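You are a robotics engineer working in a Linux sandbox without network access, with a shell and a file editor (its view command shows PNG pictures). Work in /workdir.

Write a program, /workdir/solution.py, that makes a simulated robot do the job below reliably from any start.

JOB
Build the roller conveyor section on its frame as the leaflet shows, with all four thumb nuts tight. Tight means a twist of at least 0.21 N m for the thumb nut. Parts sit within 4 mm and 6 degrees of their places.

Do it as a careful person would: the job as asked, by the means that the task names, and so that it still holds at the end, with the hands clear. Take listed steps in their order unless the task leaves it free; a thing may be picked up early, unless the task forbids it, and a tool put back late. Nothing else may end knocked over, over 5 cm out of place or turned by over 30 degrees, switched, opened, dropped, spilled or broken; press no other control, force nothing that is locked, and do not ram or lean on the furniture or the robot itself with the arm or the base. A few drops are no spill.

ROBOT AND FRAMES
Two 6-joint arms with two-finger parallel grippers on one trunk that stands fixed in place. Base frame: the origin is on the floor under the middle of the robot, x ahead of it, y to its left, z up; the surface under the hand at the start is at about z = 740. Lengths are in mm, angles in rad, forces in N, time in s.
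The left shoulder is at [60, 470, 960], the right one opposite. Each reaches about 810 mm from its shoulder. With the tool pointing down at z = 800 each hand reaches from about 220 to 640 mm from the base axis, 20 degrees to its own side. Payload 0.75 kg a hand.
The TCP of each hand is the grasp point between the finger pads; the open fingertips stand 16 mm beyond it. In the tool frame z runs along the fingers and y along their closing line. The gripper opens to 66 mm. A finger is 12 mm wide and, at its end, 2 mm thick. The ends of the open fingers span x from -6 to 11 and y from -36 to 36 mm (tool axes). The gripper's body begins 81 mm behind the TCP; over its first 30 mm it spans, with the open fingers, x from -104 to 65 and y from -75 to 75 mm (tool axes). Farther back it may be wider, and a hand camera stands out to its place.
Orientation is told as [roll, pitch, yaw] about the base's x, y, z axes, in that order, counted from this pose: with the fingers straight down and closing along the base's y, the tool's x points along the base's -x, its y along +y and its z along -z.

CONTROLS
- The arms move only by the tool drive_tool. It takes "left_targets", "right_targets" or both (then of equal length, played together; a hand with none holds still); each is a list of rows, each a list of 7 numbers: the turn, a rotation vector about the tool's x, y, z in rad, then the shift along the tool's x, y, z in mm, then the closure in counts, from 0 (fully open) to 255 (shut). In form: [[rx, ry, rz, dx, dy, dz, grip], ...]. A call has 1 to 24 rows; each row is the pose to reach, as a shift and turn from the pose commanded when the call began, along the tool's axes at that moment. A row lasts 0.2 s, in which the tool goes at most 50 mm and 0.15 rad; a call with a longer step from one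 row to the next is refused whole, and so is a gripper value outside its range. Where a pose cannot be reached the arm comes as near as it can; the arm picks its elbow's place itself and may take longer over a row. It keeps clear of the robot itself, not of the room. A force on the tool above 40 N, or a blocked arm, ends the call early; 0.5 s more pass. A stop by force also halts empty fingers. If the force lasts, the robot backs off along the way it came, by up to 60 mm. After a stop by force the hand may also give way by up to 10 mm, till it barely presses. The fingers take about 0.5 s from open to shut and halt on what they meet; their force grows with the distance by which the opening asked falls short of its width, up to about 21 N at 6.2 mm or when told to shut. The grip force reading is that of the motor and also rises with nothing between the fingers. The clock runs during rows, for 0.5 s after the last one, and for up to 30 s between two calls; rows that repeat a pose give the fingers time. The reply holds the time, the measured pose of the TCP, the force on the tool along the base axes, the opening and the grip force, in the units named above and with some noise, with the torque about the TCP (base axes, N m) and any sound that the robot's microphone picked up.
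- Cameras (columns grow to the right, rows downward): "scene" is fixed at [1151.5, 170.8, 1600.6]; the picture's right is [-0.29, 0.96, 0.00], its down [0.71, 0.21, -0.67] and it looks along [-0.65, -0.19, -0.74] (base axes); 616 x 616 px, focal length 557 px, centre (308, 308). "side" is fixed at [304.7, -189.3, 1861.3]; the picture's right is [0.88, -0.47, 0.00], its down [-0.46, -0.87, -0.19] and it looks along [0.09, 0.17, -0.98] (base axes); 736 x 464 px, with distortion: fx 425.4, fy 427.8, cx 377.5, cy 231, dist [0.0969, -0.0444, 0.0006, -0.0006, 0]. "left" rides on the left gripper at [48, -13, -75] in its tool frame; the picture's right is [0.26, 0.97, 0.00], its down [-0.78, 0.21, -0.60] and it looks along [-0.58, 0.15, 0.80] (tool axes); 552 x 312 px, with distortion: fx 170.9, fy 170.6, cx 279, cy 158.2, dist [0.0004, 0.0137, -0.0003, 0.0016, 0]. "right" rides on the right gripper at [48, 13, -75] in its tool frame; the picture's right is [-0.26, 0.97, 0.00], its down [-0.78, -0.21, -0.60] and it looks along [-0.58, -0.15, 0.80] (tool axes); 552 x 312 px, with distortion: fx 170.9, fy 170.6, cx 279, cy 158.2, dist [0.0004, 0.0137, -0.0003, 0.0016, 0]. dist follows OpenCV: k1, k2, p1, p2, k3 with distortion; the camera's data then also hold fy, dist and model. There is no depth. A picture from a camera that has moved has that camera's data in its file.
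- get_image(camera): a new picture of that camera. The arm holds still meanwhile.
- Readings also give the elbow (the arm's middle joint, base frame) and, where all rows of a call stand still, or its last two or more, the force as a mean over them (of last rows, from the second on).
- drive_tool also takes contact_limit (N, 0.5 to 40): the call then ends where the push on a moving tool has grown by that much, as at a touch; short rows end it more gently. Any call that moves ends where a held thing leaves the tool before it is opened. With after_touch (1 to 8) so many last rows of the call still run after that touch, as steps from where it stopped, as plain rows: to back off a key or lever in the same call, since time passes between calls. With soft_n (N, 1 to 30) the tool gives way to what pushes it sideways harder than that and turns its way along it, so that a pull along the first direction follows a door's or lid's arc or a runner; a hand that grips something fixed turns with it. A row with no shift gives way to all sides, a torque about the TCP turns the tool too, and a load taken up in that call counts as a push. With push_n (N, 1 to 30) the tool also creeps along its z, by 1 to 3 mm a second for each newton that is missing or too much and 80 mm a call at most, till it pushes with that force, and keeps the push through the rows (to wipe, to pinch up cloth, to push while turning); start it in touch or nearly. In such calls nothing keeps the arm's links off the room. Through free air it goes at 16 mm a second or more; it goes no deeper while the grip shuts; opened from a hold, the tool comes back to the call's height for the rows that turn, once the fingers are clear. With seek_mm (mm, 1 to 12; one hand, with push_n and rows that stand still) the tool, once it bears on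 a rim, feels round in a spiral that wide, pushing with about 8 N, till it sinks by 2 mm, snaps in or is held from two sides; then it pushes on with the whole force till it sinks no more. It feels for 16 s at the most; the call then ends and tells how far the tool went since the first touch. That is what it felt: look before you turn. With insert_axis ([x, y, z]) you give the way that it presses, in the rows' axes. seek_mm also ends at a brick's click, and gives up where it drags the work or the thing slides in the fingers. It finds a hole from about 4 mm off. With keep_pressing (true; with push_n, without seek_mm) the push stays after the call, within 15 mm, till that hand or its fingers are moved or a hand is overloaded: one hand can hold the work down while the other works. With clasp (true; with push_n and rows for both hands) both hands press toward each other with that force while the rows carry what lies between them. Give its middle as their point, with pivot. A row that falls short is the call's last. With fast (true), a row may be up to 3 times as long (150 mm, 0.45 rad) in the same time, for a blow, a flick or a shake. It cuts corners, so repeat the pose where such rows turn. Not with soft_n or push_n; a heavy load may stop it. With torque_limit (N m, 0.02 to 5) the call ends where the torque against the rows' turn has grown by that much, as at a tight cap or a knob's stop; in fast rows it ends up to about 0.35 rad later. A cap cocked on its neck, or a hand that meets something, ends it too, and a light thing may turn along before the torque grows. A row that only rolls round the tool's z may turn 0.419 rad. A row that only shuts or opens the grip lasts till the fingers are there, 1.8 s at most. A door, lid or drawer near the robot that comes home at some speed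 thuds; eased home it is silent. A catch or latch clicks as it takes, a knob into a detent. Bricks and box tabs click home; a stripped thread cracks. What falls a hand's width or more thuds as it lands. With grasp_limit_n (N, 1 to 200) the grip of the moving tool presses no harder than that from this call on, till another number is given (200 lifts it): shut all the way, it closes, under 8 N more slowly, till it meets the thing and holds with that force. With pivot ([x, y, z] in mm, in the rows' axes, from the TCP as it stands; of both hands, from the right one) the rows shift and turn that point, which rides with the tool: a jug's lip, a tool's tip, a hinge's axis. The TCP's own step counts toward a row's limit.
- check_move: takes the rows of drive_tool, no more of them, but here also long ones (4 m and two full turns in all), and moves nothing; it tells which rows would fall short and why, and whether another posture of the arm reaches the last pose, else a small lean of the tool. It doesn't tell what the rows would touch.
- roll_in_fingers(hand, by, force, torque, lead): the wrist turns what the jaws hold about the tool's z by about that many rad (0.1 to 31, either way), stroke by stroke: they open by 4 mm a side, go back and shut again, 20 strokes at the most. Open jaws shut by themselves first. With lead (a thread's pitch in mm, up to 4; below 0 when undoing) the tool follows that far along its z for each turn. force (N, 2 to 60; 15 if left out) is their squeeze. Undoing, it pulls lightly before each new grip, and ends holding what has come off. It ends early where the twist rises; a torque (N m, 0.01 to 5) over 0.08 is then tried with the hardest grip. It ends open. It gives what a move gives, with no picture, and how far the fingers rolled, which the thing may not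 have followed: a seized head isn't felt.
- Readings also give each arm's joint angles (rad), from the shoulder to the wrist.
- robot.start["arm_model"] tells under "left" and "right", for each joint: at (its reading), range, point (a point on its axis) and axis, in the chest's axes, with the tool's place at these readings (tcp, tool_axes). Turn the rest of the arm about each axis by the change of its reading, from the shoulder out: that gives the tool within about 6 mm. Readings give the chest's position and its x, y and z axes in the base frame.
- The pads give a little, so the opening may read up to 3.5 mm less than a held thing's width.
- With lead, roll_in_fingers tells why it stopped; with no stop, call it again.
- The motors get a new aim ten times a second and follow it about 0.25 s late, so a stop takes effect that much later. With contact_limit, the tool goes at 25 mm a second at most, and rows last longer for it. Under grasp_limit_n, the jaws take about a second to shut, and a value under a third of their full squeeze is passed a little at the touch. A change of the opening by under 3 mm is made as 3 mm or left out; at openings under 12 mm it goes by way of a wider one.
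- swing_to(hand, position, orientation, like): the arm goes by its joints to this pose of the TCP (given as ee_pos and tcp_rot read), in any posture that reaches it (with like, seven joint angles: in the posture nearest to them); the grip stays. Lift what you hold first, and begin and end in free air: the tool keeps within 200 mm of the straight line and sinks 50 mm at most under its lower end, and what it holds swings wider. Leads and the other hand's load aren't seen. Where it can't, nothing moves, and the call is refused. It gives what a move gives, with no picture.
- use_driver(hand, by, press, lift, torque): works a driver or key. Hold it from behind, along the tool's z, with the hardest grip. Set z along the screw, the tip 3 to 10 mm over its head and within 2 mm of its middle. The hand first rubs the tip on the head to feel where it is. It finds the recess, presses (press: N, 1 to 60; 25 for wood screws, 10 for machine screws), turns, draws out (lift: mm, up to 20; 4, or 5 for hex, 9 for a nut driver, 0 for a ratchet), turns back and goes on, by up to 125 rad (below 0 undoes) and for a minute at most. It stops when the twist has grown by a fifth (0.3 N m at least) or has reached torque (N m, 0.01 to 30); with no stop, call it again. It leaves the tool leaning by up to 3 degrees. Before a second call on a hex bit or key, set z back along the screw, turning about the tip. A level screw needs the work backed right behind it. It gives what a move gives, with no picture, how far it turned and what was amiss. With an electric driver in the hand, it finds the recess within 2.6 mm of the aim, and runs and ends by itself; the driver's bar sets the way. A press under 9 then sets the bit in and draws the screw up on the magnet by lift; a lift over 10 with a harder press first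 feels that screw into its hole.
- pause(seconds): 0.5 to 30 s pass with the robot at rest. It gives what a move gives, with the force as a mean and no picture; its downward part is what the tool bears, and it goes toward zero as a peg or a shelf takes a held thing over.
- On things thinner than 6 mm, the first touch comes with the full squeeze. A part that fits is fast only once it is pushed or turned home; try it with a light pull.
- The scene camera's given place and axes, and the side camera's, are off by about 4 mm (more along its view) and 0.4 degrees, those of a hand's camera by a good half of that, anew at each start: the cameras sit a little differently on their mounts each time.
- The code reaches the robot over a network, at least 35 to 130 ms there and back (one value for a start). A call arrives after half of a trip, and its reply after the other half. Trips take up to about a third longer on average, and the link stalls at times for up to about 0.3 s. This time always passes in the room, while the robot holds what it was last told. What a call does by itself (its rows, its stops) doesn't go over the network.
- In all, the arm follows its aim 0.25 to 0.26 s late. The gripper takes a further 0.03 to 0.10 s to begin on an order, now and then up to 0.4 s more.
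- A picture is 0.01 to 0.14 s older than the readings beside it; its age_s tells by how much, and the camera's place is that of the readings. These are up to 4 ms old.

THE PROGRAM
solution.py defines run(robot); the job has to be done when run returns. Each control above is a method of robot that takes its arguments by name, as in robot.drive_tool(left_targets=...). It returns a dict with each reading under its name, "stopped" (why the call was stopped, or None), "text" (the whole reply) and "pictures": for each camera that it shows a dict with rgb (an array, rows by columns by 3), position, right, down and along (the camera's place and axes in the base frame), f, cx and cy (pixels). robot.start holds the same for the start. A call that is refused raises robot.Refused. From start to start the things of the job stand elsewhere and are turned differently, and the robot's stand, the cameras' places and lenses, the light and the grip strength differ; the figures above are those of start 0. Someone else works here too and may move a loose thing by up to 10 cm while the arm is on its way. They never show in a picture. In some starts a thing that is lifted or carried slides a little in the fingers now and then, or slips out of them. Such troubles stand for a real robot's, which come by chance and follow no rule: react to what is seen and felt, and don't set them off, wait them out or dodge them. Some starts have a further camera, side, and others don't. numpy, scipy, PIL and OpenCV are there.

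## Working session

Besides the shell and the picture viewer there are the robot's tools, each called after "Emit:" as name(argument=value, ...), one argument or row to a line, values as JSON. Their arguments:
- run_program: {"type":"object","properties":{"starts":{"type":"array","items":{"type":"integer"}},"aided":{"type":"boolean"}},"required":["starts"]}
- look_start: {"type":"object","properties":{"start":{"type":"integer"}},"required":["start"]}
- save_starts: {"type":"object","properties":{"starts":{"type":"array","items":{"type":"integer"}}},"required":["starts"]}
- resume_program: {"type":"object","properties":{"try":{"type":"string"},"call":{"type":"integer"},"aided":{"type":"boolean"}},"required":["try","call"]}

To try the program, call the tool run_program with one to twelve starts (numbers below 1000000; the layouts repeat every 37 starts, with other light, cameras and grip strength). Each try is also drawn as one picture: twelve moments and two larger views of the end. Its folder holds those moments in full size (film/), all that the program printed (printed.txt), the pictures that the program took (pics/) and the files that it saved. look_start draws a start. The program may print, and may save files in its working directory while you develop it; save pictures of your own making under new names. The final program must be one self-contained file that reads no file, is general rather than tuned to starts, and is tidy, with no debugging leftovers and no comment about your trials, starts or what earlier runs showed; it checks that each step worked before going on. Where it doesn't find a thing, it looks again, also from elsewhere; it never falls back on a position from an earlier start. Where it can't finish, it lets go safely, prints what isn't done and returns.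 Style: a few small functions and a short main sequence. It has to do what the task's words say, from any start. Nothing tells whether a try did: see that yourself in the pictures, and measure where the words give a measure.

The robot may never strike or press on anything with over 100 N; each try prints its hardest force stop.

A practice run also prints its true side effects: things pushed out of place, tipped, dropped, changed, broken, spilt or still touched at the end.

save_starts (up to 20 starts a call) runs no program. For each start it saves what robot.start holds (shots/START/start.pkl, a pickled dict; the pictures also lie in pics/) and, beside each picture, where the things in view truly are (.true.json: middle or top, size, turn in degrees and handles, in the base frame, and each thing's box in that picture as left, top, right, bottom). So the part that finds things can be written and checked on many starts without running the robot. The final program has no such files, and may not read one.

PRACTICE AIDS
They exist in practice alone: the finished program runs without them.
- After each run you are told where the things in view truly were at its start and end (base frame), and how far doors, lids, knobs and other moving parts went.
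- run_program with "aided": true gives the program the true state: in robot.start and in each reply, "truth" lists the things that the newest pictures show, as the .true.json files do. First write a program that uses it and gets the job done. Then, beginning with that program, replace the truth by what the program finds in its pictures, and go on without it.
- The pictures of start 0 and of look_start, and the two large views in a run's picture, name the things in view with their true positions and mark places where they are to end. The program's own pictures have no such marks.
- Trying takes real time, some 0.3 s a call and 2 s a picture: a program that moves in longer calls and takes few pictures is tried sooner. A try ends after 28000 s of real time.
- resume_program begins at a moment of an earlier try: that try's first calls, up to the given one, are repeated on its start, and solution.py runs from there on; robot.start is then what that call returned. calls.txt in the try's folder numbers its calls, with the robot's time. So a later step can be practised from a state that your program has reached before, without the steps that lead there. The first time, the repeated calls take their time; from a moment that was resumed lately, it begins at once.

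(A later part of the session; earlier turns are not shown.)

```bash
cd /workdir; cat src/g_cell.py src/h_plan.py src/i_handle.py src/j_shift.py
```

```text
# Places from which a hand looks at the frame: ahead, to its own side and up from the frame's middle, and its yaw.
VANTAGES = [(-130, 70, 220, 0), (-60, 180, 220, -1.2), (-20, 90, 190, 0)]


class Cell:
    """The arms, the frame, the parts and the bare places of the table, as the hand cameras have shown them."""
    CHART = grid(np.arange(200, 900, 10), np.arange(-700, 701, 10), [TABLE])

    def __init__(self, robot):
        self.robot = robot
        self.arms = [Arm(robot, 'left'), Arm(robot, 'right')]
        self.frame = Frame(flat(520, 20, 0))
        self.calibration = None
        self.home = None                                                 # where the frame stood at first
        self.cradles, self.stands = [], []
        self.parts = []
        self.fixtures = [Fixture(at(0, 0, 810), (376, 1220, 52))]      # the robot's own plate
        self.bare = np.zeros(len(self.CHART), bool)

    @property
    def things(self):
        return [self.frame] + self.parts + self.fixtures

    def loose(self, kind=Part):
        return [part for part in self.parts if isinstance(part, kind) and part.seat is None]

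    def seated(self):
        return [part for part in self.parts if part.seat is not None]

    def make_way(self, arm):
        for other in self.arms:
            if other is not arm and not other.parked and not other.held:
                other.park()

    def picture(self, arm):
        self.carry_along()
        view = View(self.robot.get_image(camera=arm.name)['pictures'][arm.name], arm.eye(arm.pose))
        view.hands = [Hand(other.pose) for other in self.arms if other is not arm and other.held]
        mask_fingers(view, arm.pose, arm.width)
        return view

    def frame_edges(self, view, with_parts):
        """The function that gives the frame's edges left in sight and, if asked, those of the parts on it."""
        def edges_at(seen):
            riders = [(type(part)(view.pose @ seen @ part.seat), part.seat) for part in self.seated()]
            others = [rider for rider, _ in riders] + self.loose() + view.hands
            edges = [self.frame.edges_in(view, others)(seen)]
            for rider, seat in riders * with_parts:
                own = rider.edges_in(view, others + [Frame(view.pose @ seen)])(seen @ seat)
                edges.append(np.c_[apply(seat, own[:, :3]), own[:, 3:] @ seat[:3, :3].T])
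            return np.vstack(edges)
        return edges_at

    def frame_marks(self, view):
        """Points of the frame and of the parts on it that should show in some colour."""
        marks = []
        for thing, seat in [(self.frame, np.eye(4))] + [(part, part.seat) for part in self.seated()]:
            for points, colour in thing.marks(apply(inverse(thing.pose), view.pose[:3, 3])):
                others = [part for part in self.seated() if part is not thing]
                marks.append((apply(seat, points[in_sight(view, apply(thing.pose, points), others)]), colour))
        return marks

    def fit_frame(self, view, search):
        """Fits the frame where it is expected and, if that suits the picture better, up to `search` mm from there."""
        coarse = search > 20
        seen, edges_at = inverse(view.pose) @ self.frame.pose, self.frame_edges(view, coarse)
        spread, stride = np.repeat([0.01 + min(search, 40) / 1000, 3 + min(search, 40) / 3], 3), 6 if coarse else 2
        reaches = (7, 7, 5, 4, 3, 2.5, 2, 2) if coarse else (4, 3, 2.5, 2, 2)
        fit = view.fit(seen, edges_at, spread, reaches)
        if search and len(edges_at(seen)):
            poses = poses_around(seen, steps(search, stride), steps(search, stride), steps(search / 300, stride / 200))
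            other = view.fit(view.best_match(poses, edges_at(seen), stride / 4, self.frame_marks(view)), edges_at, spread, reaches)
            if other.count > 1.04 * fit.count + 4:
                return other
        return fit

    def look(self, arm, search=0):
        """Takes a picture. Where the frame shows, it improves the calibration and the frame's place."""
        view = self.picture(arm)
        seen, information, share, count = self.fit_frame(view, search)
        view.shows_frame = share > 0.6 and count > (80 if search > 20 else 50 if search else 30)
        if view.shows_frame:
            if not self.calibration:
                pose = view.pose @ seen
                self.frame.pose = flat(*pose[:2, 3], yaw_of(pose))
                self.calibration = Calibration(self.arms, self.frame)
            self.calibration.add(arm, seen, information)
            view.pose = arm.eye(arm.pose)
            self.carry_along()
        return view

    def set_frame(self, pose):
        self.frame.pose = pose
        for part in self.seated():
            part.pose = pose @ part.seat

    def carry_along(self):
        """Brings the poses of the parts on the frame and in the hands up to date."""
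        self.set_frame(self.frame.pose)
        for arm in self.arms:
            if arm.held:
                arm.held.pose = arm.pose @ arm.grip

    def other(self, arm):
        return self.arms[arm is self.arms[0]]

    @property
    def busier_arm(self):
        return min(self.arms, key=lambda arm: arm.parked)

    def look_from(self, arm, position, target, yaw, search=0):
        """Looks at a point from as near to a position as the arm can get."""
        self.make_way(arm)
        position, inward = np.array(position, float), np.r_[330, 400 * arm.side, position[2]] - position
        for share in np.arange(0, 1, 0.03):
            pose = at(*position + share * inward) @ turn(2, yaw) @ DOWN
            ahead, wanted = pose[:3, :3] @ [-0.26, 0.12 * arm.side, 0.96], target - arm.eye(pose)[:3, 3]
            pose[:3, :3] = cv2.Rodrigues(np.cross(ahead, wanted / np.linalg.norm(wanted)))[0] @ pose[:3, :3]
            if arm.solve(pose) is not None:
                break
        arm.travel(arm.raised(pose, pose[2, 3]))
        return self.look(arm, search)

    def find_frame(self):
        """Looks for the frame from high up, from one place after another."""
        if self.calibration:
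            self.calibration.loosen(60)
        for (y, yaw), arm in itertools.product(((120, 0), (250, -0.7), (0, 0.5)), self.arms):
            x = self.frame.place[0]
            if self.look_from(arm, (x - 170, y * arm.side, 1060), self.frame.place, yaw * arm.side, 150).shows_frame:
                return
        raise Trouble('the frame was not found')

    def sight_frame(self, arm, doubt):
        """Measures the frame's place anew when it may have moved by some mm. Returns the picture."""
        self.calibration.loosen(doubt)
        for x, y, z, yaw in VANTAGES:
            middle = self.frame.place
            view = self.look_from(arm, middle + [x, y * arm.side, z], middle + [0, 0, 30], yaw * arm.side, 4 + doubt)
            if view.shows_frame:
                return view
        raise Trouble('the frame is not where it was')

    def calibrate(self, arm):
        """Looks at the frame from all round, at first from far off."""
        k, shown = arm.side, 0
        for x, y, z, yaw in ((-170, 100, 300, 0), (-60, 230, 220, -1.4), (-150, 60, 170, 0.7), (-20, 120, 260, -2.2),
                             (-100, 150, 140, -0.7), (-200, 380, 190, -0.6)):
            middle = self.frame.place
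            shown += self.look_from(arm, middle + [x, y * k, z], middle + [0, 20 * k, 30], yaw * k, 48 if shown < 2 else 8).shows_frame
        if shown < 4:
            raise Trouble(f'the {arm.name} camera did not show the frame often enough')

    def survey(self, arm, kinds, shift=(0, 0)):
        """Looks over the arm's half of the table for loose parts and bare places."""
        k, found = arm.side, []
        for x, y, ahead, yaw in ((-170, 60, 30, 0), (-50, 100, 150, 0), (-30, 330, 0, -1.4), (0, 330, 120, 0), (-130, 350, 40, 0)):
            below = self.home[:3, 3] + [x + shift[0], y * k + shift[1], 0]
            view = self.look_from(arm, below + [0, 0, 320], below + [ahead, 0, 0], yaw * k)
            pixels = view.project(self.CHART)
            self.bare |= view.sees(pixels) & (sample(view.coloured(is_table), pixels[None])[0] > 0.9)
            found += [part for kind in kinds for part in parts_in(view, kind, self.frame)]
        return found

    def take_stock(self):
        """Finds the loose parts anew, and looks from other places while any is missing."""
        self.parts = self.seated()
        self.bare[:] = False
        for shift in ((0, 0), (70, 60), (-60, -60)):
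            found = [part for arm in self.arms for part in self.survey(arm, self.missing(), shift)]
            for part in sorted(found, key=lambda part: -part.quality):
                room = all(other.distance(part.spine()).min() > 5 for other in self.parts)
                if room and type(part) in self.missing():
                    self.parts.append(part)
            if not self.missing():
                return
        raise Trouble('not found: ' + ', '.join(kind.name for kind in self.missing()))

    def missing(self):
        return [kind for kind in KINDS if sum(isinstance(part, kind) for part in self.parts) < kind.count]

    @property
    def table_edge(self):
        """Where the table begins in front of the robot."""
        xs, counts = np.unique(self.CHART[self.bare & (abs(self.CHART[:, 1]) < 450), 0], return_counts=True)
        return xs[counts > 20].min() - 5

    def shows_in_seat(self, view, part):
        seat = self.frame.pose @ part.seat
        quality = refit(view, part, self.things, 0, (0.02, 0.02, 0.03, 2, 2, 2))
        miss, part.pose = step_between(seat, part.pose), seat
        LOG('seated', part.name, '%.2f' % quality, miss, self.frame.place[:2])
        return view.shows_frame and quality > 0.35 and np.linalg.norm(miss[3:]) < 4

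    def check_seats(self, parts):
        """Looks from one place after another till these parts have shown in their seats. Tells whether all did."""
        self.calibration.loosen(3)
        for arm, (x, y, z, yaw) in itertools.product((self.busier_arm, self.other(self.busier_arm)), VANTAGES):
            if parts:
                middle = self.frame.place
                view = self.look_from(arm, middle + [x, y * arm.side, z], middle + [0, 0, 30], yaw * arm.side, 7)
                parts = [part for part in parts if not self.shows_in_seat(view, part)]
        for part in parts:
            part.seat = None
        return not parts

    def explore(self):
        """Finds where everything is. The first time it also calibrates the arms and notes where things belong."""
        self.find_frame()
        if self.home is None:
            for arm in self.arms:
                self.calibrate(arm)
            self.home = self.frame.pose.copy()
        self.check_seats(self.seated())
        self.take_stock()
        if not self.stands:
            self.cradles = [part.pose for part in self.loose(Roller)]
            self.stands = [Fixture(flat(*part.place[:2], yaw_of(part.pose), TABLE + part.stand[2] / 2), part.stand)
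                           for part in self.parts if part.stand]
            self.fixtures += self.stands
        CHECKPOINT(self)


# ---------------------------------------------------------------- planning grasps

PAD = at(3.5, 0, 8)       # where the pads bear, in the tool's axes
LEANS = [0, 7, -7, 14, -14, 20, -20, 25, 30, 35, 40, 45, 50]
PLAYS = [16, 12, 9, 7]    # how much wider than a part the fingers may open


def grip_of(part, lean=0, offset=None):
    """A part's pose in the tool's axes. A positive lean lowers the camera's side of the hand."""
    along, up = offset or part.offsets[0]
    return PAD @ DOWN @ turn(1, np.radians(lean)) @ at(-along, 0, -up - part.pinch)


def clearance(things, floor, arm, tool, opening):
    """How near the hand comes to things, or to a floor, which the fingertips may brush."""
    points = apply(tool, hand_points(opening, arm.side))
    near = [thing for thing in things if thing.distance(tool[None, :3, 3])[0] < 210]
    return min([points[:, 2].min() - floor + 5] + [thing.distance(points).min() for thing in near])


def strain(arm, tools, lift):
    """How awkward poses are for an arm that also has to rise above them; infinite if not safely in reach."""
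    low = tools.copy()
    low[:, :2, 3] += (tools - arm.shoulder)[:, :2, 3] / 150
    joints, in_reach = arm.solve_all(np.vstack([at(z=-4) @ low, at(z=lift) @ low]))
    low, high = np.split(joints, 2)
    cost = 23 * (1 + tools[:, 2, 2]) + (low[:, 5] / 2.2) ** 4 + (0.75 / np.minimum(low, high)[:, 2]) ** 3 + (0.4 / low[:, 4]) ** 2
    return np.where(np.all(np.split(in_reach, 2), 0), cost, np.inf)


def best_spin(cell, arm, part, pose, grip):
    """The cost of holding a part at a pose, and the spin of the part that leaves the arm least strain and most room."""
    things, tools = [thing for thing in cell.things if thing is not part], pose @ np.array(part.spins) @ inverse(grip)
    best, best_spin = np.inf, None
    for cost, index in sorted(zip(strain(arm, tools, part.entry + 14), itertools.count())):
        if cost < best:
            room = clearance(things, pose[2, 3] - part.size[2] / 2, arm, tools[index], part.size[1] + PLAYS[-1])
            cost += max(0, 8 - room) ** 2 / 5
            if room > 0 and cost < best:
                best, best_spin = cost, part.spins[index]
    return best, best_spin


def best_opening(cell, arm, part, tool):
    """The opening that leaves the fingers most room between a part and its neighbours."""
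    things = [thing for thing in cell.things if thing is not part]
    return part.size[1] + max(PLAYS, key=lambda play: min(play / 2, 1 + clearance(things, 0, arm, tool, part.size[1] + play)))


def plan_carry(cell, part, start, goal, upright=False):
    """The best way to carry a part from one pose to another: cost, arm and grip."""
    best, leans = (np.inf, None, None), [0] if upright else [lean for lean in LEANS if lean <= part.steepest]
    for lean, offset, arm in itertools.product(leans, part.offsets, cell.arms):
        cost, grip = (offset[0] / 12) ** 2 + offset[1], grip_of(part, lean, offset)
        for pose in (start, goal):
            if cost < best[0]:
                cost += best_spin(cell, arm, part, pose, grip)[0]
        if cost < best[0]:
            best = cost, arm, grip
    return best


# ---------------------------------------------------------------- picking and placing

HELD_SPREAD = (0.01, 0.1, 0.012, 4, 0.8, 3)
VIEWS_DIFFER = np.diag(np.repeat([0.003, 0.5], 3) ** 2)


def descend(arm, pose):
    """Goes down through what should be free air."""
    arm.move(pose, stride=8, learn=False)
    if arm.pose[2, 3] > pose[2, 3] + 12:
        raise Trouble(f'the {arm.name} hand met something on its way down')


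def holds(arm, width):
    return width - 5 < arm.width < width + 3


def sight(cell, arm, part, tool):
    """Measures a part's place from just above the tool pose that will take it."""
    vantage = tool @ at(np.clip(part.size[0] / 2 - 25, 0, 85), 0, -60)
    cell.make_way(arm)
    arm.rise()
    arm.opening = OPEN
    arm.travel(arm.raised(vantage, part.place[2] + part.pinch + 85))
    view, before = cell.look(arm), part.pose
    part.quality = refit(view, part, cell.things, 4.5, (1e-3, 1e-3, 0.015, 2, 2, 0.5))
    LOG('sight', part.name, '%.2f' % part.quality, step_between(before, part.pose))
    if part.quality < 0.4:
        part.pose = before
        raise Trouble(f'the {part.name} is not where it was')


def still_there(cell, arm, part):
    before = part.pose
    quality = refit(cell.picture(arm), part, cell.things, 0, (1e-3, 1e-3, 0.015, 2, 2, 0.5))
    LOG('still', part.name, '%.2f' % quality, step_between(before, part.pose))
    part.pose = before
    return quality > 0.2


def take(cell, arm, part, grip):
    """Closes the fingers on a part."""
    spin = best_spin(cell, arm, part, part.pose, grip)[1]
    sight(cell, arm, part, part.pose @ spin @ inverse(grip))
    tool = part.pose @ spin @ inverse(grip)
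    arm.opening = best_opening(cell, arm, part, tool)
    arm.move(arm.raised(tool @ at(z=-50), tool[2, 3] + 50))
    arm.move(tool @ at(z=-30), stride=8)
    arm.settle(tool @ at(z=-30), 1.0)
    if not still_there(cell, arm, part):
        raise Trouble(f'the {part.name} has been moved')
    descend(arm, tool)
    arm.settle(tool, 1.0)
    arm.set_fingers(0)
    if not holds(arm, part.size[1]):
        raise Trouble(f'the fingers missed the {part.name}')
    arm.held, arm.grip = part, inverse(arm.pose) @ part.pose @ spin
    arm.grip[:3, :3], arm.grip[1, 3] = grip[:3, :3], 0


def pick(cell, arm, part, grip):
    """Takes a part and lifts it clear."""
    take(cell, arm, part, grip)
    part.origin, part.seat, part.bound_for = (part.pose, part.seat, arm.pose), None, None
    arm.move(at(z=part.entry + 12) @ arm.pose, stride=8, learn=False)


def fit_slipped(view, arm):
    """Fits a held part that may have slid or tipped between the pads."""
    part = arm.held
    seen, edges_at, pads = inverse(view.pose) @ part.pose, part.edges_in(view, view.hands), inverse(arm.grip) @ PAD
    fit = view.fit(seen, edges_at, HELD_SPREAD, (3, 2.5, 2, 1.5, 1.5))
    if not len(edges_at(seen)):
        return fit
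    slips = [pads @ at(x, 0, z) @ turn(1, tip) @ inverse(pads) for x, z, tip in grid(steps(15, 1.5), steps(12, 1.5), steps(0.3, 0.03))]
    slid = view.best_match(seen @ np.array(slips), edges_at(seen), 0.8, part.marks(inverse(seen)[:3, 3]))
    other = view.fit(slid, edges_at, HELD_SPREAD, (2.5, 2, 1.5, 1.5))
    LOG('slip?', fit[2:], other[2:], step_between(seen, fit.pose), step_between(fit.pose, other.pose))
    return other if other.count > 1.15 * fit.count + 2 else fit


def see_held(cell, arm):
    """Measures how the part sits in the hand. All but a nut also need the other hand's view from the side."""
    part, other, views = arm.held, cell.other(arm), []
    cell.carry_along()
    if not isinstance(part, Nut):
        cell.calibration.loosen(1)
        views.append(cell.look_from(other, part.place + [-40, 190 * other.side, 120], part.place - [0, 0, 15], -0.8 * other.side, 6))
    views.append(cell.look(arm))
    if not holds(arm, part.size[1]):
        raise Trouble(f'the {part.name} has slipped from the fingers')
    fit = fit_slipped(views[0], arm)
    pose, spread = views[0].pose @ fit.pose, np.linalg.inv(2 * np.linalg.inv(fit.information) + VIEWS_DIFFER)
    if isinstance(part, Nut) and np.linalg.norm(step_between(part.pose, pose)[:3]) < 0.12:
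        pose[:3, :3], spread = part.pose[:3, :3], (1e-3, 1e-3, 1e-3, 3, 1, 1.5)
    own = views[-1].fit(inverse(views[-1].pose) @ pose, part.edges_in(views[-1], []), spread, (3, 2.5, 2, 1.5))
    LOG('held', views[-1].shows_frame, own[2:], step_between(part.pose, views[-1].pose @ own.pose), np.sqrt(np.diag(np.linalg.inv(own.information))))
    arm.grip = inverse(arm.pose) @ views[-1].pose @ own.pose


def let_go(arm, opening):
    """Takes the pressure off, opens the fingers and draws them straight back."""
    arm.held = None
    arm.relax()
    arm.set_fingers(opening)
    back = arm.pose @ at(z=-40)
    arm.move(arm.raised(back, back[2, 3]), stride=10, learn=False)


def put_down(cell, arm, goal):
    """Lays the held part on the table or on its stand."""
    part = arm.held
    spin = best_spin(cell, arm, part, goal, arm.grip)[1]
    if spin is None:
        raise Trouble(f'the {part.name} cannot be put down there')
    arm.travel(at(z=35) @ goal @ spin @ inverse(arm.grip))
    if part.stand:
        see_held(cell, arm)
    tool = goal @ spin @ inverse(arm.grip)
    arm.settle(at(z=25) @ tool, 1.2)
    arm.move(at(z=-4) @ tool, stride=6, learn=False)
    if not holds(arm, part.size[1]):
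        raise Trouble(f'the {part.name} has slipped from the fingers')
    pose = arm.pose @ arm.grip
    part.pose = flat(*pose[:2, 3], yaw_of(pose), goal[2, 3])
    let_go(arm, best_opening(cell, arm, part, arm.pose))


def move_part(cell, part, goals, dearest=np.inf):
    """Carries a loose part to the first of some poses that one arm can take it to at a bearable cost. Tells whether it did."""
    for goal in goals:
        cost, arm, grip = plan_carry(cell, part, part.pose, goal)
        if cost < dearest:
            LOG('move', part.name, part.place, goal[:3, 3], arm.name, cost)
            pick(cell, arm, part, grip)
            put_down(cell, arm, goal)
            return True
    return False


# ---------------------------------------------------------------- sliding the frame

EASE = 4.0                # the near rail is raised this much to slide lightly


def rail_grip(arm):
    """The tool's pose, in the frame's axes, on its own end of the near rail."""
    return at(-88.5, 169 * arm.side - 3, 45) @ turn(2, -arm.side * np.pi / 2) @ turn(1, -0.38) @ DOWN @ inverse(PAD)


def way_is_clear(cell, goal):
    """Whether the frame can slide straight to a pose without touching anything."""
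    sweep = [Fixture(cell.frame.pose + share * (goal - cell.frame.pose), (2 * RAIL_OUTSIDE, 2 * RAIL_END, 2 * RAIL_TOP))
             for share in np.linspace(0.2, 1, 9)]
    margins = [(stand, 5) for stand in cell.stands] + [(part, 18 if isinstance(part, Roller) else 8) for part in cell.loose()]
    return all(frame.distance(thing.rim()).min() > margin for thing, margin in margins for frame in sweep)


def felt_frame(cell, grips):
    """The frame's pose as the two hands on it tell."""
    (left, right), (on_left, on_right) = [arm.pose[:2, 3] for arm in cell.arms], [grip[:2, 3] for grip in grips]
    yaw = wrapped(np.arctan2(*(left - right)[::-1]) - np.arctan2(*(on_left - on_right)[::-1]))
    return flat(*(left + right) / 2, yaw) @ at(*-(on_left + on_right) / 2)


def move_both(cell, grips, goal):
    """Takes both hands straight from the frame's place to a pose of it, at the height of that pose all the way."""
    left, right = cell.arms
    start = at(z=goal[2, 3] - TABLE) @ cell.frame.pose
    way = step_between(start, goal)
    count = min(21, 2 + int(np.linalg.norm(way[3:]) / 6))
    poses = [start @ from_step(way * k / count) for k in (*range(count + 1), count)]
    aims = {arm: arm.aims([arm.reach(pose @ grip) for pose in poses]) for arm, grip in zip(cell.arms, grips)}
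    reply = cell.robot.drive_tool(**left.rows(aims[left]), **right.rows(aims[right]))
    for arm in cell.arms:
        arm.arrive(reply, aims[arm][-1])
    cell.set_frame(felt_frame(cell, grips))
    if reply['stopped']:
        raise Trouble(f"the arms were stopped: {reply['stopped']}")


def take_frame(cell):
    """Grips the near rail at both ends. Returns each tool's pose in the frame's axes."""
    cell.sight_frame(cell.busier_arm, 2)
    for arm in cell.arms:
        arm.rise()
        arm.opening, tool = OPEN, cell.frame.pose @ rail_grip(arm)
        arm.travel(arm.raised(tool, tool[2, 3] + 70))
        cell.look(arm, 6)
    for arm in cell.arms:
        tool = cell.frame.pose @ rail_grip(arm)
        arm.move(tool @ at(z=-25))
        arm.settle(tool @ at(z=-25), 1.0)
        descend(arm, tool)
        arm.settle(tool, 1.0)
        arm.set_fingers(0)
        if not 27 < arm.width < 45:
            raise Trouble('the fingers missed the rail')
    return [inverse(cell.frame.pose) @ arm.pose for arm in cell.arms]


def slide_frame(cell, goal, within):
    """Slides the frame over the table with both hands, to within some mm of a pose."""
    grips, aim = take_frame(cell), at(z=EASE) @ goal
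    for _ in range(4):
        move_both(cell, grips, aim)
        miss = step_between(cell.frame.pose, goal)
        LOG('slide', goal[:2, 3], miss, [arm.width for arm in cell.arms])
        if np.linalg.norm(miss * [0, 0, 200, 1, 1, 0]) < within:
            break
        aim = aim @ from_step(0.6 * miss)
    move_both(cell, grips, cell.frame.pose)
    for arm in cell.arms:
        let_go(arm, OPEN)
    cell.sight_frame(cell.arms[0], 12)
```

```bash
cd /workdir; cat src/d_things.py src/e_find.py src/f_calib.py; cat exp1.py hooks.py release.py shim.py
```

```text
# ---------------------------------------------------------------- the things and their shapes

# The frame's own axes: x across it and away from the robot, y towards slot 1, z up from the table.
RAIL_TOP, RAIL_END, RAIL_INSIDE, RAIL_OUTSIDE = 48.0, 170.0, 72.0, 105.0
SLOTS = 135.0 - 50 * np.arange(6)
STUD_X, STUD_Y, STUD_TOP = 89.0, 110.0, 74.0
CHANNEL = -152.0
CROSS_MEMBERS = [(138, 166), (-4, 24), (-166, -138)]


def segment(start, end, count):
    """Edge points along a line, each with the edge's direction."""
    start, span = np.array(start, float), np.subtract(end, start, dtype=float)
    shares = (np.arange(count)[:, None] + 0.5) / count
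    return np.c_[start + shares * span, np.tile(span / np.linalg.norm(span), (count, 1))]


def circle(centre, axis, radius, count):
    angles = np.arange(count) * 2 * np.pi / count
    u, v = np.eye(3)[(axis + 1) % 3], np.eye(3)[(axis + 2) % 3]
    cosine, sine = np.cos(angles)[:, None], np.sin(angles)[:, None]
    return np.c_[centre + radius * (cosine * u + sine * v), cosine * v - sine * u]


def flanks(start, end, radius, eye, count):
    """The two lines that bound a cylinder as seen from the eye."""
    line = segment(start, end, count)
    axis, to_eye = line[0, 3:], eye - np.array(start)
    to_eye = to_eye - axis * (to_eye @ axis)
    distance = max(np.linalg.norm(to_eye), radius + 1)
    lean, to_eye = radius / distance, to_eye / distance
    return np.vstack([line + np.r_[radius * (lean * to_eye + k * np.sqrt(1 - lean ** 2) * np.cross(axis, to_eye)), 0, 0, 0]
                      for k in (-1, 1)])


def box(xs, ys, zs):
    return np.sort(np.array([xs, ys, zs], float)).T


class Thing:
    """A rigid thing: its pose, the boxes that fill it, and the edges that it shows."""
    boxes = np.zeros((0, 2, 3))

    def __init__(self, pose):
        self.pose = pose

    @property
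    def place(self):
        return self.pose[:3, 3]

    def hides(self, points, eye, inset=0.15):
        """Which points, in the thing's own axes, it hides from the eye."""
        sight = (eye - points)[:, None] + 1e-9
        first = (self.boxes[:, 0] + inset - points[:, None]) / sight
        second = (self.boxes[:, 1] - inset - points[:, None]) / sight
        enter, leave = np.minimum(first, second).max(2), np.maximum(first, second).min(2)
        return ((enter < leave) & (leave > 0) & (enter < 1)).any(1)

    def distance(self, points):
        """How far points in the base frame are from the thing."""
        local = apply(inverse(self.pose), points)[:, None]
        beyond = np.maximum(self.boxes[:, 0] - local, local - self.boxes[:, 1])
        return (np.linalg.norm(np.maximum(beyond, 0), axis=2) + np.minimum(beyond.max(2), 0)).min(1)

    def rim(self):
        """Points all round the thing, halfway up."""
        (x0, y0, z0), (x1, y1, z1) = self.boxes[0]
        xs, ys, zs = np.linspace(x0, x1, 30), np.linspace(y0, y1, 10), [(z0 + z1) / 2]
        return apply(self.pose, np.vstack([grid(xs, [y0, y1], zs), grid([x0, x1], ys, zs)]))

    def edges_in(self, view, others):
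        """The function that gives the edges left in sight when the thing has a pose in the camera's axes."""
        def edges_at(pose):
            edges = self.edges(inverse(pose)[:3, 3])
            for other in others:
                if other is not self and len(edges):
                    to_other = inverse(other.pose) @ view.pose
                    edges = edges[~other.hides(apply(to_other @ pose, edges[:, :3]), to_other[:3, 3], -1)]
            return edges
        return edges_at


def frame_shape():
    edges, boxes = [], []
    top, wall, under = RAIL_TOP, 84.2, 34.7
    lands = np.r_[RAIL_END, np.c_[SLOTS + 6.4, SLOTS - 6.4].ravel(), -RAIL_END]
    for s in (-1, 1):
        inside, outside = s * RAIL_INSIDE, s * RAIL_OUTSIDE
        edges += [segment([outside, -RAIL_END, z], [outside, RAIL_END, z], n) for z, n in ((top, 60), (under, 40))]
        edges += [segment([inside, a, 4], [inside, b, 4], 11) for a, b in ((-130, -10), (30, 130))]
        edges += [segment([inside + s, y, top], [s * wall - s, y, top], 3) for y in lands[1:-1]]
        edges += [segment([s * wall, y - 4, top], [s * wall, y + 4, top], 2) for y in SLOTS]
        for a, b in zip(lands[::2], lands[1::2]):
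            edges.append(segment([inside, a - 2, top], [inside, max(b, -136) + 2, top], 7 if b > CHANNEL else 2))
            boxes.append(box([inside, s * wall + s], [a, b], [4, top]))
        boxes += [box([inside, s * wall], [-RAIL_END, RAIL_END], [4, 36]),
                  box([s * wall, outside], [-RAIL_END, RAIL_END], [under, top])]
        for k in (-1, 1):
            y = k * RAIL_END
            edges += [segment([inside + s, y, top], [outside - s, y, top], 10),
                      segment([inside, y, 8], [inside, y, top - 2], 8),
                      segment([outside, y, under + 1], [outside, y, top - 1], 3)]
            boxes += [box([s * 63, inside], [CHANNEL + k * 5.8, CHANNEL + k * 8.8], [7, top]),
                      box(s * STUD_X + np.array([-2.8, 2.8]), k * STUD_Y + np.array([-2.8, 2.8]), [top, STUD_TOP])]
    for a, b in CROSS_MEMBERS:
        edges += [segment([-62, y, 6.9], [62, y, 6.9], 24) for y in (a, b)]
        boxes.append(box([-RAIL_INSIDE, RAIL_INSIDE], [a, b], [4, 6.9]))
    return np.vstack(edges), np.array(boxes)


class Frame(Thing):
    straight_edges, boxes = frame_shape()

    def edges(self, eye):
        studs = [flanks([x, y, RAIL_TOP + 3], [x, y, STUD_TOP - 3], 3.9, eye, 8)
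                 for x, y in grid([-STUD_X, STUD_X], [-STUD_Y, STUD_Y])]
        edges = np.vstack([self.straight_edges] + studs)
        return edges[~self.hides(edges[:, :3], eye)]

    @staticmethod
    def marks(_):
        rails = grid([-95, 95], np.linspace(-160, 160, 17), [RAIL_TOP])
        members = grid(np.linspace(-40, 40, 5), np.mean(CROSS_MEMBERS, 1), [7])
        windows = grid([-30, 0, 30], [-100, -70, -40, 55, 80, 105], [0])
        return [(rails, is_steel), (members, is_steel), (windows, is_table)]


class Fixture(Thing):
    """Something that the hands only have to keep away from."""

    def __init__(self, pose, size):
        super().__init__(pose)
        self.boxes = np.array([[-np.array(size) / 2, np.array(size) / 2]])


def box_edges(size, gap):
    """The twelve edges of a box, left off within `gap` of its corners."""
    edges = []
    for axis, (a, b) in itertools.product(range(3), grid([-0.5, 0.5], [-0.5, 0.5])):
        if size[axis] > 2 * gap:
            middle = np.roll([0, a, b], axis) * size
            span = np.eye(3)[axis] * (size[axis] / 2 - gap)
            edges.append(segment(middle - span, middle + span, int(np.sqrt(size[axis]) * 2)))
    return np.vstack(edges)


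def contrast(first, second):
    return (first - second) / (first + second + 20)


def is_table(r, g, b):
    return contrast(b, r) > 0.25


def is_steel(r, g, b):
    return (abs(contrast(r, b)) < 0.2) & (abs(contrast(r, g)) < 0.1) & (g > 70)


def is_pin(r, g, b):
    return (abs(contrast(r, b)) < 0.25) & (r > 60)


def is_brass(r, g, b):
    return (contrast(r, b) > 0.1) & (r > 85)


class Part(Thing):
    """A part to be fitted. It has its origin in its middle, and the fingers close along its y axis."""
    size = None
    rest = None           # height of its middle where it lies ready
    leeway = 0.8          # doubt about its place, in mm, that a good sighting may leave
    pinch = None          # height at which the pads take it, above its middle
    offsets = [(0, 0)]    # how far along it and further up they may take it instead
    steepest = 35         # how far the hand may lean along it, in degrees
    entry = None          # how far above its seat it first meets the frame
    stand = None          # size of the stand that it lies ready on
    needs_turning = False
    spins = [np.eye(4), turn(2, np.pi)]       # turns that leave it looking the same

    def __init__(self, pose):
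        super().__init__(pose)
        self.boxes = np.array([[-self.size / 2, self.size / 2]])
        self.seat = None      # its pose in the frame's axes once it lies there
        self.origin = None    # its pose and seat and the tool's pose when it was last picked up
        self.bound_for = None      # the seat that it is being put into
        self.quality = self.doubt = 0.0

    def spine(self):
        reach = (self.size[0] - self.size[1]) / 2
        return apply(self.pose, grid(np.linspace(-reach, reach, 1 + int(reach / 5)), [0], [0]))

    @classmethod
    def footprint(cls, x, y):
        """Weights for a map of its colour, seen from above: plus on the part, minus beside it and past its ends."""
        (length, width), x, y = cls.size[:2] / 2, abs(x), abs(y)
        inside = (x < length - 3) & (y < cls.core)
        beside = (x < length) & (abs(y - width - 10) < 4)
        beyond = (abs(x - length - 7) < 4) & (y < cls.core)
        return inside / inside.sum() - 0.5 * beside / beside.sum() - 0.25 * beyond / beyond.sum()


class Roller(Part):
    size = np.array([138.0, 30, 30])
    rest, heights, core = 21.0, [21], 9
    pinch, offsets, entry = -2, [(0, 0), (-12, 0), (-12, 3), (-24, 3)], 23
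    stand = (120, 46, 3)
    spins = [spin @ turn(0, roll) for spin in Part.spins for roll in np.radians(np.arange(-30, 31, 3))]

    def edges(self, eye):
        sides = flanks([-62, 0, 0], [62, 0, 0], 15, eye, 20)
        edges = [sides[np.linalg.norm(sides[:, :3] - eye, axis=1) < self.sides_show]]
        for s in (-1, 1):
            rim = circle([s * 66.5, 0, 0], 0, 15, 48)
            pin = np.vstack([flanks([s * 72, 0, 0], [s * 80, 0, 0], 3.1, eye, 5), circle([s * 81, 0, 0], 0, 3.1, 8)])
            if s * eye[0] < 69:
                share = (s * 69 - pin[:, :1]) / (eye[0] - pin[:, :1])
                pin = pin[np.linalg.norm(pin[:, 1:3] + share * (eye[1:] - pin[:, 1:3]), axis=1) > 16]
            edges += [rim[rim[:, 1:3] @ eye[1:] > 9 * np.linalg.norm(eye[1:])], pin]
        return np.vstack(edges)

    def marks(self, eye):
        facing = np.r_[0, eye[1:]] / np.linalg.norm(eye[1:])
        pins = grid([x for x in (-79, -77, -75, 75, 77, 79) if np.sign(x) * eye[0] > 69 - 0.4 * eye @ facing], [0], [0])
        body = [(segment([-55, 0, 0], [55, 0, 0], 23)[:, :3] + 15 * facing, self.colour)]
        return body + [(pins.reshape(-1, 3) + 3 * facing, is_pin)] * (self.seat is None)

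    def distance(self, points):
        local = apply(inverse(self.pose), points)
        beyond = np.c_[abs(local[:, 0]) - 69, np.hypot(local[:, 1], local[:, 2]) - 15]
        return np.linalg.norm(np.maximum(beyond, 0), axis=1) + np.minimum(beyond.max(1), 0)


class SteelRoller(Roller):
    name, count = 'steel roller', 4
    sides_show = 105      # from farther off, its mirror finish blends with the table
    colour = staticmethod(is_steel)


class BrakeRoller(Roller):
    name, count = 'brake roller', 2
    sides_show = np.inf

    @staticmethod
    def colour(r, g, b):
        return (contrast(r, g) > 0.3) & (contrast(g, b) < 0.2)


class EndStop(Part):
    name, count = 'end stop', 1
    size = np.array([141.0, 6, 88])
    rest, heights, core, leeway = 49.0, [35, 60, 86], 2.5, 2.0
    pinch, steepest, entry, stand = 30, 25, 41, (80, 34, 24)
    outline = np.vstack([box_edges(size, 8)] + [segment([x, -2, 44], [x, 2, 44], 3) for x in (-70.5, 70.5)])

    @staticmethod
    def colour(r, g, b):
        return (contrast(r, g) > 0.1) & (contrast(r, b) > 0.3) & (g > 1.25 * b)

    def edges(self, eye):
        edges = self.outline[self.outline[:, 2] + self.place[2] > TABLE + 19]
        return edges[~self.hides(edges[:, :3], eye)]

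    def marks(self, eye):
        return [(grid(np.linspace(-60, 60, 9), [3 * np.sign(eye[1])], [5, 20, 35]), self.colour)]


class Bar(Part):
    name, count = 'guide bar', 2
    size = np.array([300.0, 30, 16])
    rest, heights, core = 8.0, [3, 14], 11
    pinch, offsets, steepest, entry = 4, [(0, 0), (-12, 0), (-24, 0), (-36, 0)], 40, 26
    outline = np.vstack([box_edges(size, 2)] + [circle([x, 0, 8], 2, 5, 16) for x in (-STUD_Y, STUD_Y)])

    @staticmethod
    def colour(r, g, b):
        return (contrast(g, b) > 0.12) & (contrast(r, g) < 0.18) & (g > 60)

    def edges(self, eye):
        return self.outline[~self.hides(self.outline[:, :3], eye)]

    def marks(self, eye):
        return [(grid(np.linspace(-140, 140, 15), [-9, 9], [8]), self.colour)]


class Nut(Part):
    name, count = 'thumb nut', 4
    size = np.array([30.0, 30, 17])
    rest, heights = 8.5, [16]
    pinch, offsets, steepest, entry = 3.5, [(-3.5, 0)], 50, 10
    needs_turning = True
    spins = [turn(2, yaw) for yaw in np.arange(24) * np.pi / 12]

    @staticmethod
    def colour(r, g, b):
        return (abs(contrast(r, b)) < 0.25) & (g < 125)

    @classmethod
    def footprint(cls, x, y):
        inside, around = abs(np.hypot(x, y) - 11) < 2, abs(np.hypot(x, y) - 22) < 3
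        return inside / inside.sum() - 0.75 * around / around.sum()

    def edges(self, eye):
        return np.vstack([circle([0, 0, 7.5], 2, 7, 32), circle([0, 0, 7.5], 2, 4, 16), circle([0, 0, 7], 2, 14.4, 24)])

    def marks(self, eye):
        return [(circle([0, 0, 8], 2, 10.5, 12)[:, :3], self.colour), (circle([0, 0, 7.5], 2, 5.5, 12)[:, :3], is_brass)]

    def distance(self, points):
        local = apply(inverse(self.pose), points)
        beyond = np.c_[abs(local[:, 2]) - 8.5, np.hypot(local[:, 0], local[:, 1]) - 15]
        return np.linalg.norm(np.maximum(beyond, 0), axis=1) + np.minimum(beyond.max(1), 0)


KINDS = [SteelRoller, BrakeRoller, EndStop, Bar, Nut]

# A finger's cross-sections: z, least and greatest x, and its inner and outer face beyond half the opening.
FINGER = np.array([[-70, -32, 20.5, 6, 26], [-64, -30, 22, 6, 25], [-56, -27, 27.5, 5.5, 25], [-48, -24, 28.5, 5, 25],
                   [-38, -20, 21.5, 4, 22.5], [-20, -13, 15.5, 2.8, 16.5], [0, -6, 12, 1.5, 8], [16, -1.3, 8, 0.2, 2]])


def finger_section(z, opening):
    low, high, inner, outer = (np.interp(z, FINGER[:, 0], column) for column in FINGER.T[1:])
    return grid([low, high], [opening / 2 + inner, opening / 2 + outer], [z])


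class Hand(Thing):
    """A hand that holds a part, as far as it hides things from the other hand's camera."""
    boxes = np.array([box([-10, 14], [-27, 27], [-10, 16]), box([-22, 23], [-39, 39], [-40, -10]),
                      box([-32, 29], [-42, 42], [-70, -40]), box([-104, 65], [-75, 75], [-250, -70])])


def hand_points(opening, side):
    """Points on the outside of a hand, in the tool's axes."""
    finger = np.vstack([finger_section(z, opening) for z in (16, 12, 8, 4, 0, -4, -8, -13, -19, -26, -35, -45, -55, -65)])
    finger = np.vstack([finger, (finger[1::4] + finger[3::4]) / 2])
    body = [grid([-33, 22], np.linspace(-75, 75, 11), [-70, -110]), grid([37, 60], np.array([-25, 0]) * side, [-63, -88]),
            grid([-104, -80, -56], [-35, 0, 35], [-81]), grid([-104, 50], [-45, 0, 45], [-130, -170])]
    return np.vstack([finger, finger * [1, -1, 1]] + body)


def mask_fingers(view, tool, opening):
    levels, mask = FINGER[:, 0], np.zeros(view.usable.shape, np.uint8)
    for upper, lower, s in ((a, b, s) for a, b in zip(levels, levels[1:]) for s in (-1, 1)):
        corners = np.vstack([finger_section(z, opening) for z in (upper, lower)]) * [1, s, 1]
        cv2.fillConvexPoly(mask, cv2.convexHull(view.project(apply(tool, corners)).clip(-9999, 9999).astype(np.int32)), 1)
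    view.usable *= cv2.dilate(mask, np.ones((9, 9))) == 0


# ---------------------------------------------------------------- finding things

def poses_around(pose, xs, ys, yaws):
    """The pose, shifted along its own x and y and turned about its z in all the given ways."""
    shifts = grid(xs, ys, [0]) @ pose[:3, :3].T
    poses = np.repeat([pose @ turn(2, yaw) for yaw in yaws], len(shifts), axis=0)
    poses[:, :3, 3] += np.tile(shifts, (len(yaws), 1))
    return poses


def steps(reach, stride):
    return stride * np.arange(-round(reach / stride), round(reach / stride) + 1)


def in_sight(view, points, others):
    """Which points none of some things hides."""
    hidden = [other.hides(apply(inverse(other.pose), points), apply(inverse(other.pose), view.pose[:3, 3])) for other in others]
    return ~np.any([np.zeros(len(points), bool)] + hidden, 0)


def colour_share(view, points, colour, others):
    """Of the points that are in sight, the share that has a colour; and the share that is in sight."""
    if not len(points):
        return 1.0, 0.0
    pixels = view.project(points)
    seen = view.sees(pixels) & in_sight(view, points, others)
    return (colour(*sample(view.rgb, pixels[None])[0].T)[seen].mean() if seen.any() else 1.0), seen.mean()


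def candidates(view, kind):
    """Parts of a kind that the picture's colours suggest on the table top, the likeliest first."""
    cell, eye = (2.0 if kind is Nut else 3.0), view.pose[:3, 3]
    xs, ys = np.meshgrid(eye[0] + steps(450, cell), eye[1] + steps(450, cell), indexing='ij')
    coloured, chart, seen = view.coloured(kind.colour), 1, True
    for height in kind.heights:
        pixels = view.project(np.dstack([xs, ys, np.full_like(xs, TABLE + height)]))
        chart, seen = np.minimum(chart, sample(coloured, pixels)), seen & view.sees(pixels)
    chart = np.where(seen, chart, 0.4).astype(np.float32)
    u, v = np.meshgrid(*[steps(kind.size[0] / 2 + 14, cell)] * 2, indexing='ij')
    yaws = [0] if kind is Nut else np.linspace(0, np.pi, int(kind.size[0] / 4.6), endpoint=False)
    scores = np.array([cv2.filter2D(chart, -1, kind.footprint(u * np.cos(a) + v * np.sin(a), v * np.cos(a) - u * np.sin(a)))
                       for a in yaws])
    best, found = scores.max(0), []
    peaks = np.argwhere((best > 0.6) & (best == cv2.dilate(best, np.ones((7, 7)))))
    for i, j in sorted(peaks, key=lambda peak: -best[tuple(peak)])[:200]:
        part = kind(flat(xs[i, j], ys[i, j], yaws[scores[:, i, j].argmax()], TABLE + kind.rest))
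        if all(other.distance(part.place[None])[0] > 8 for other in found):
            found.append(part)
    return found


def refit(view, part, others, search=0, spread=(1e-3, 1e-3, 0.1, 5, 5, 0.5)):
    """Fits a part to the picture within `search` mm of where it is thought to be. Tells how well it shows, 0 to 1."""
    others = [other for other in others if other is not part]
    seen, edges_at = inverse(view.pose) @ part.pose, part.edges_in(view, others)
    if search and len(edges_at(seen)):
        yaws = [0] if isinstance(part, Nut) else steps(search, 1.5) * 1.5 / part.size[0]
        poses = poses_around(seen, steps(search, 1.5), steps(search, 1.5), yaws)
        seen = view.best_match(poses, edges_at(seen), 0.6, part.marks(inverse(seen)[:3, 3]))
    seen, information, share, _ = view.fit(seen, edges_at, spread, (2.5, 2, 1.5, 1.5))
    part.pose = view.pose @ seen
    part.doubt = np.sqrt(np.diag(np.linalg.inv(information))[3:5].max())
    marks = [colour_share(view, apply(part.pose, points), colour, others) for points, colour in part.marks(inverse(seen)[:3, 3])]
    return share * np.prod([mark[0] for mark in marks]) * (marks[0][1] > 0.25)


def on_table(view, part, frame):
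    """Whether the table top shows around both ends of a part, and the part does not reach into the frame."""
    ends = [colour_share(view, apply(part.pose, circle([x, 0, -part.rest], 2, 30, 16)[:, :3]), is_table, [frame, part])
            for x in (-part.size[0] / 2, part.size[0] / 2)]
    return all(share > 0.25 for share, _ in ends) and frame.distance(part.spine()).min() > 8


def parts_in(view, kind, frame):
    """The loose parts of a kind that a picture shows, each with the quality of its sighting."""
    found = [part for part in candidates(view, kind) if on_table(view, part, frame)][:kind.count + 4]
    for part in found:
        part.quality = refit(view, part, [frame], 9) * on_table(view, part, frame) / (1 + (part.doubt / part.leeway) ** 4)
    return [part for part in found if part.quality > 0.3]

# ---------------------------------------------------------------- what the robot knows of its cell

class Calibration:
    """Finds both arms' errors and the frame's place from all sightings of the frame."""
    FLOOR = np.diag(np.repeat([0.0005, 0.15], 3) ** 2)

    def __init__(self, arms, frame):
        self.arms, self.frame = arms, frame
        self.places = np.array([[*frame.place[:2], yaw_of(frame.pose)]])
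        self.spreads = [np.array([60, 60, 0.2])]
        self.first_guess = self.places[0].copy()
        self.sightings = []

    def loosen(self, by):
        """From now on the frame may lie that many mm from where it was."""
        self.places = np.vstack([self.places, [*self.frame.place[:2], yaw_of(self.frame.pose)]])
        self.spreads.append(by * np.array([1, 1, 1 / 200]))

    def add(self, arm, seen, information):
        root = np.linalg.cholesky(np.linalg.inv(2 * np.linalg.inv(information) + self.FLOOR)).T
        self.sightings.append((arm, arm.joints, seen, root, len(self.places) - 1))
        for _ in range(3):
            self.improve()
        self.frame.pose = flat(*self.places[-1])

    def improve(self):
        size, count = len(ERROR_SPREAD), self.places.size
        links = np.eye(count) - np.eye(count, k=-3)
        prior = np.zeros((2 * size + count,) * 2)
        prior[:-count, :-count] = np.diag(np.tile(1 / ERROR_SPREAD, 2))
        prior[-count:, -count:] = links / np.concatenate(self.spreads)[:, None]
        state = np.r_[self.arms[0].errors, self.arms[1].errors, (self.places - self.first_guess).ravel()]
        slopes, misses = [], []
        for arm, joints, seen, root, epoch in self.sightings:
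            frame, (camera, twists) = flat(*self.places[epoch]), arm.camera(joints)
            slope, first = np.zeros((6, len(state))), size * self.arms.index(arm)
            slope[:, first:first + size] = -twists_in(frame, twists).T
            first = 2 * size + 3 * epoch
            slope[3:5, first:first + 2], slope[2, first + 2] = frame[:2, :2].T, 1
            slopes.append(root @ slope)
            misses.append(root @ step_between(camera @ seen, frame))
        slopes, misses, weights = np.array(slopes), np.array(misses), np.ones(len(misses))
        for _ in range(4):
            rows = np.vstack([prior, *(slopes * weights[:, None, None])])
            step = -np.linalg.solve(rows.T @ rows, rows.T @ np.r_[prior @ state, (misses * weights[:, None]).ravel()])
            weights = (1 + ((misses + slopes @ step) ** 2).sum(1) / 20) ** -0.5
        self.arms[0].errors += step[:size]
        self.arms[1].errors += step[size:2 * size]
        self.places += step[2 * size:].reshape(-1, 3)

from hooks import *
RESUME=None
def run(robot):
    robot=Spy(robot); log=open('log.txt','w')
    def fmt(v):
        if isinstance(v,(float,np.floating)): return '%.2f'%v
        if isinstance(v,(tuple,list)): return '('+' '.join(map(fmt,v))+')'
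        if isinstance(v,np.ndarray) and v.shape in((2,),(3,)): return str(v.round(1))
        if isinstance(v,np.ndarray) and v.shape==(6,): return str((v*[57.3,57.3,57.3,1,1,1]).round(1))
        return str(v)
    conv.LOG=lambda *a: print(robot.n,*map(fmt,a),file=log,flush=True); robot.log=conv.LOG
    conv.CHECKPOINT=lambda cell: dump(cell,'s%d.pkl'%robot.n)
    film=Film(robot); t=time.process_time()
    try:
        if RESUME:
            cell=restore(robot,'/workdir/runs/'+RESUME)
            for p in cell.parts: p.__dict__.setdefault('bound_for',None)
            if not attempt(cell,build,free_hands): conv.finish(cell)
        else: conv.run(robot)
    finally: film.flush(); print('calls',robot.n,'cpu %.0f'%(time.process_time()-t))
"""dev hooks"""
import conv, pickle, time, numpy as np, cv2, os, sys
from conv import *
np.set_printoptions(precision=2,suppress=True,linewidth=170)
class Spy:
    def __init__(s,robot): s.r=robot; s.start=robot.start; s.Refused=robot.Refused; s.n=0; s.F=[]; s.last=robot.start; s.log=print; s.watch(robot.start.get('truth') or [])
    def hands(s): return [(s.last[h+'_gripper_width'],np.array(s.last[h+'_ee_pos'])) for h in ('left','right')]
    def watch(s,truth):
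        s.truth=truth; known=s.__dict__.setdefault('known',{})
        for t in truth:
            c=np.array(t['centre'],float); L=known.setdefault(t['name'],[])
            if not any(np.linalg.norm(c-o)<2.5 for o in L):
                L.append(c)
                if s.n>0 and not (any(w<40 and np.linalg.norm(c-p)<75 for w,p in s.hands()) or 'leaflet' in t['name'] and len(L)==1 or min(w for w,p in s.hands())>30 and max(w for w,p in s.hands())<45): s.log('TRUTH',t['name'],c.round(0),t.get('yaw'),t.get('tilt'))
    def __getattr__(s,k):
        f=getattr(s.r,k)
        def g(**kw):
            s.__dict__.get("before",int)(); s.n+=1; r=f(**kw); s.last={**s.last,**r}
            if k=='drive_tool':
                for h in('left','right'):
                    if h+'_targets' in kw: s.F.append((r[h+'_joint angles'][3],np.linalg.norm(r[h+'_wrist_force'])))
            if k!='get_image':
                ff=s.__dict__.get('ff') or open('forces.txt','w'); s.ff=ff
                for h in('left','right'):
                    if h+'_targets' in kw or kw.get('hand')==h: print(s.n,k[:5],h[0],len(kw.get(h+'_targets',[])),'p',np.round(r[h+'_ee_pos']),'F',np.round(r[h+'_wrist_force']),'M',np.round(r[h+'_moment'],1),'w',r[h+'_gripper_width'],'q',np.delete(r[h+'_joint angles'],2).round(2),file=ff,flush=True)
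            if r.get('truth'): s.watch(r['truth'])
            if r.get('stopped'): s.log('STOP',k,r['stopped'][:90])
            for l in r['text'].split('\n'):
                if 'sound' in l.lower() or 'hear' in l.lower(): s.log('SOUND',l[:150])
            return r
        return g
def overlay(v,things,k=2):
    im=cv2.resize((v.rgb*(.6+.4*v.usable[...,None])+(1-v.usable[...,None])*[0,25,0]).clip(0,255).astype(np.uint8)[:,:,::-1],None,fx=k,fy=k,interpolation=cv2.INTER_CUBIC)
    for t in things:
        if not hasattr(t,'edges'): continue
        T=inverse(v.pose)@t.pose; E=t.edges_in(v,things)(T)
        if len(E):
            uv,n,ok=v.outline(T,E)
            for u in uv[ok]: cv2.circle(im,tuple(((u+.5)*k*16-8).astype(int)),14,(255,0,255) if isinstance(t,Frame) else (0,255,0),-1,cv2.LINE_AA,4)
    return im
def dump(cell,name):
    r=cell.robot; cell.robot=None
    for a in cell.arms: a.robot=None
    pickle.dump((cell,r.n),open(name,'wb')); cell.robot=r
    for a in cell.arms: a.robot=r
def restore(robot,path):
    cell,n=pickle.load(open(path,'rb')); cell.robot=robot; robot.n=n
    for a in cell.arms: a.robot=robot
    return cell
class Film:
    """keeps an overlay of each picture, drawn just before the next robot call"""
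    def __init__(s,robot):
        s.ims=[]; s.v=None; orig=Cell.picture; ff=Cell.fit_frame
        def pic(c,arm):
            s.flush(); s.cell=c; s.v=orig(c,arm); s.n=robot.n; s.seen=None; return s.v
        def fit(c,v,*a):
            r=ff(c,v,*a); s.seen=r; return r
        Cell.picture=pic; Cell.fit_frame=fit; robot.before=s.flush
    def flush(s):
        if s.v is None: return
        c=s.cell; F=Frame(s.v.pose@s.seen[0] if s.seen else c.frame.pose)
        c.carry_along(); im=overlay(s.v,[F]+c.parts+s.v.hands,1.45); cv2.putText(im,'%d'%s.n+(' %.2f/%d'%s.seen[2:] if s.seen else ''),(5,20),0,.6,(255,255,255),2); s.v=None
        cv2.imwrite('o%04d.jpg'%s.n,im)

def forces(robot):
    F=np.array(robot.F); print('force by elbow',[(lo,round(F[m,1].max())) for lo,hi in zip((0,.5,.6,.7,.8,1,1.5),(.5,.6,.7,.8,1,1.5,4)) if (m:=(F[:,0]>=lo)&(F[:,0]<hi)).any()])
def patch(cell):
    c=cell.calibration; c.sightings=[(a,j,s@at(z=-2),r,e) for a,j,s,r,e in c.sightings]
    for _ in range(3): c.improve()
    cell.frame.pose=flat(*c.places[-1])
def brief(r):
    keep=[l for l in r['text'].split('\n') if not any(k in l for k in ('left_','chest','_elbow','joint angles','tcp_rot','ee_pos'))]
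    return ' | '.join(keep)
"""dev: builds the self-contained solution.py from src"""
import re,glob,sys
s=''.join(open(f).read() for f in sorted(glob.glob('/workdir/src/[a-y]_*.py')))
s=s.replace("LOG = CHECKPOINT = lambda *values: None\n\n\n","")
s=re.sub(r"\n +else:\n +LOG\([^\n]*\)(?=\n\n)","",s)
s=re.sub(r"\n +(LOG|CHECKPOINT)\([^\n]*\)(?=\n)","",s)
s=s.replace("def run(robot):\n    finish(Cell(robot))\n\n\ndef finish(cell):\n","def run(robot):\n    cell = Cell(robot)\n")
s=re.sub(r"\n+(# -{20,} [^\n]*)\n+",r"\n\n\n\1\n\n",s)
s=re.sub(r"\n{4,}","\n\n\n",s)
assert 'LOG' not in s and 'CHECKPOINT' not in s
compile(s,'solution.py','exec')
open(sys.argv[1] if len(sys.argv)>1 else '/workdir/solution.py','w').write(s)
import sys
sys.path.insert(0,'/workdir')
from exp1 import run
```

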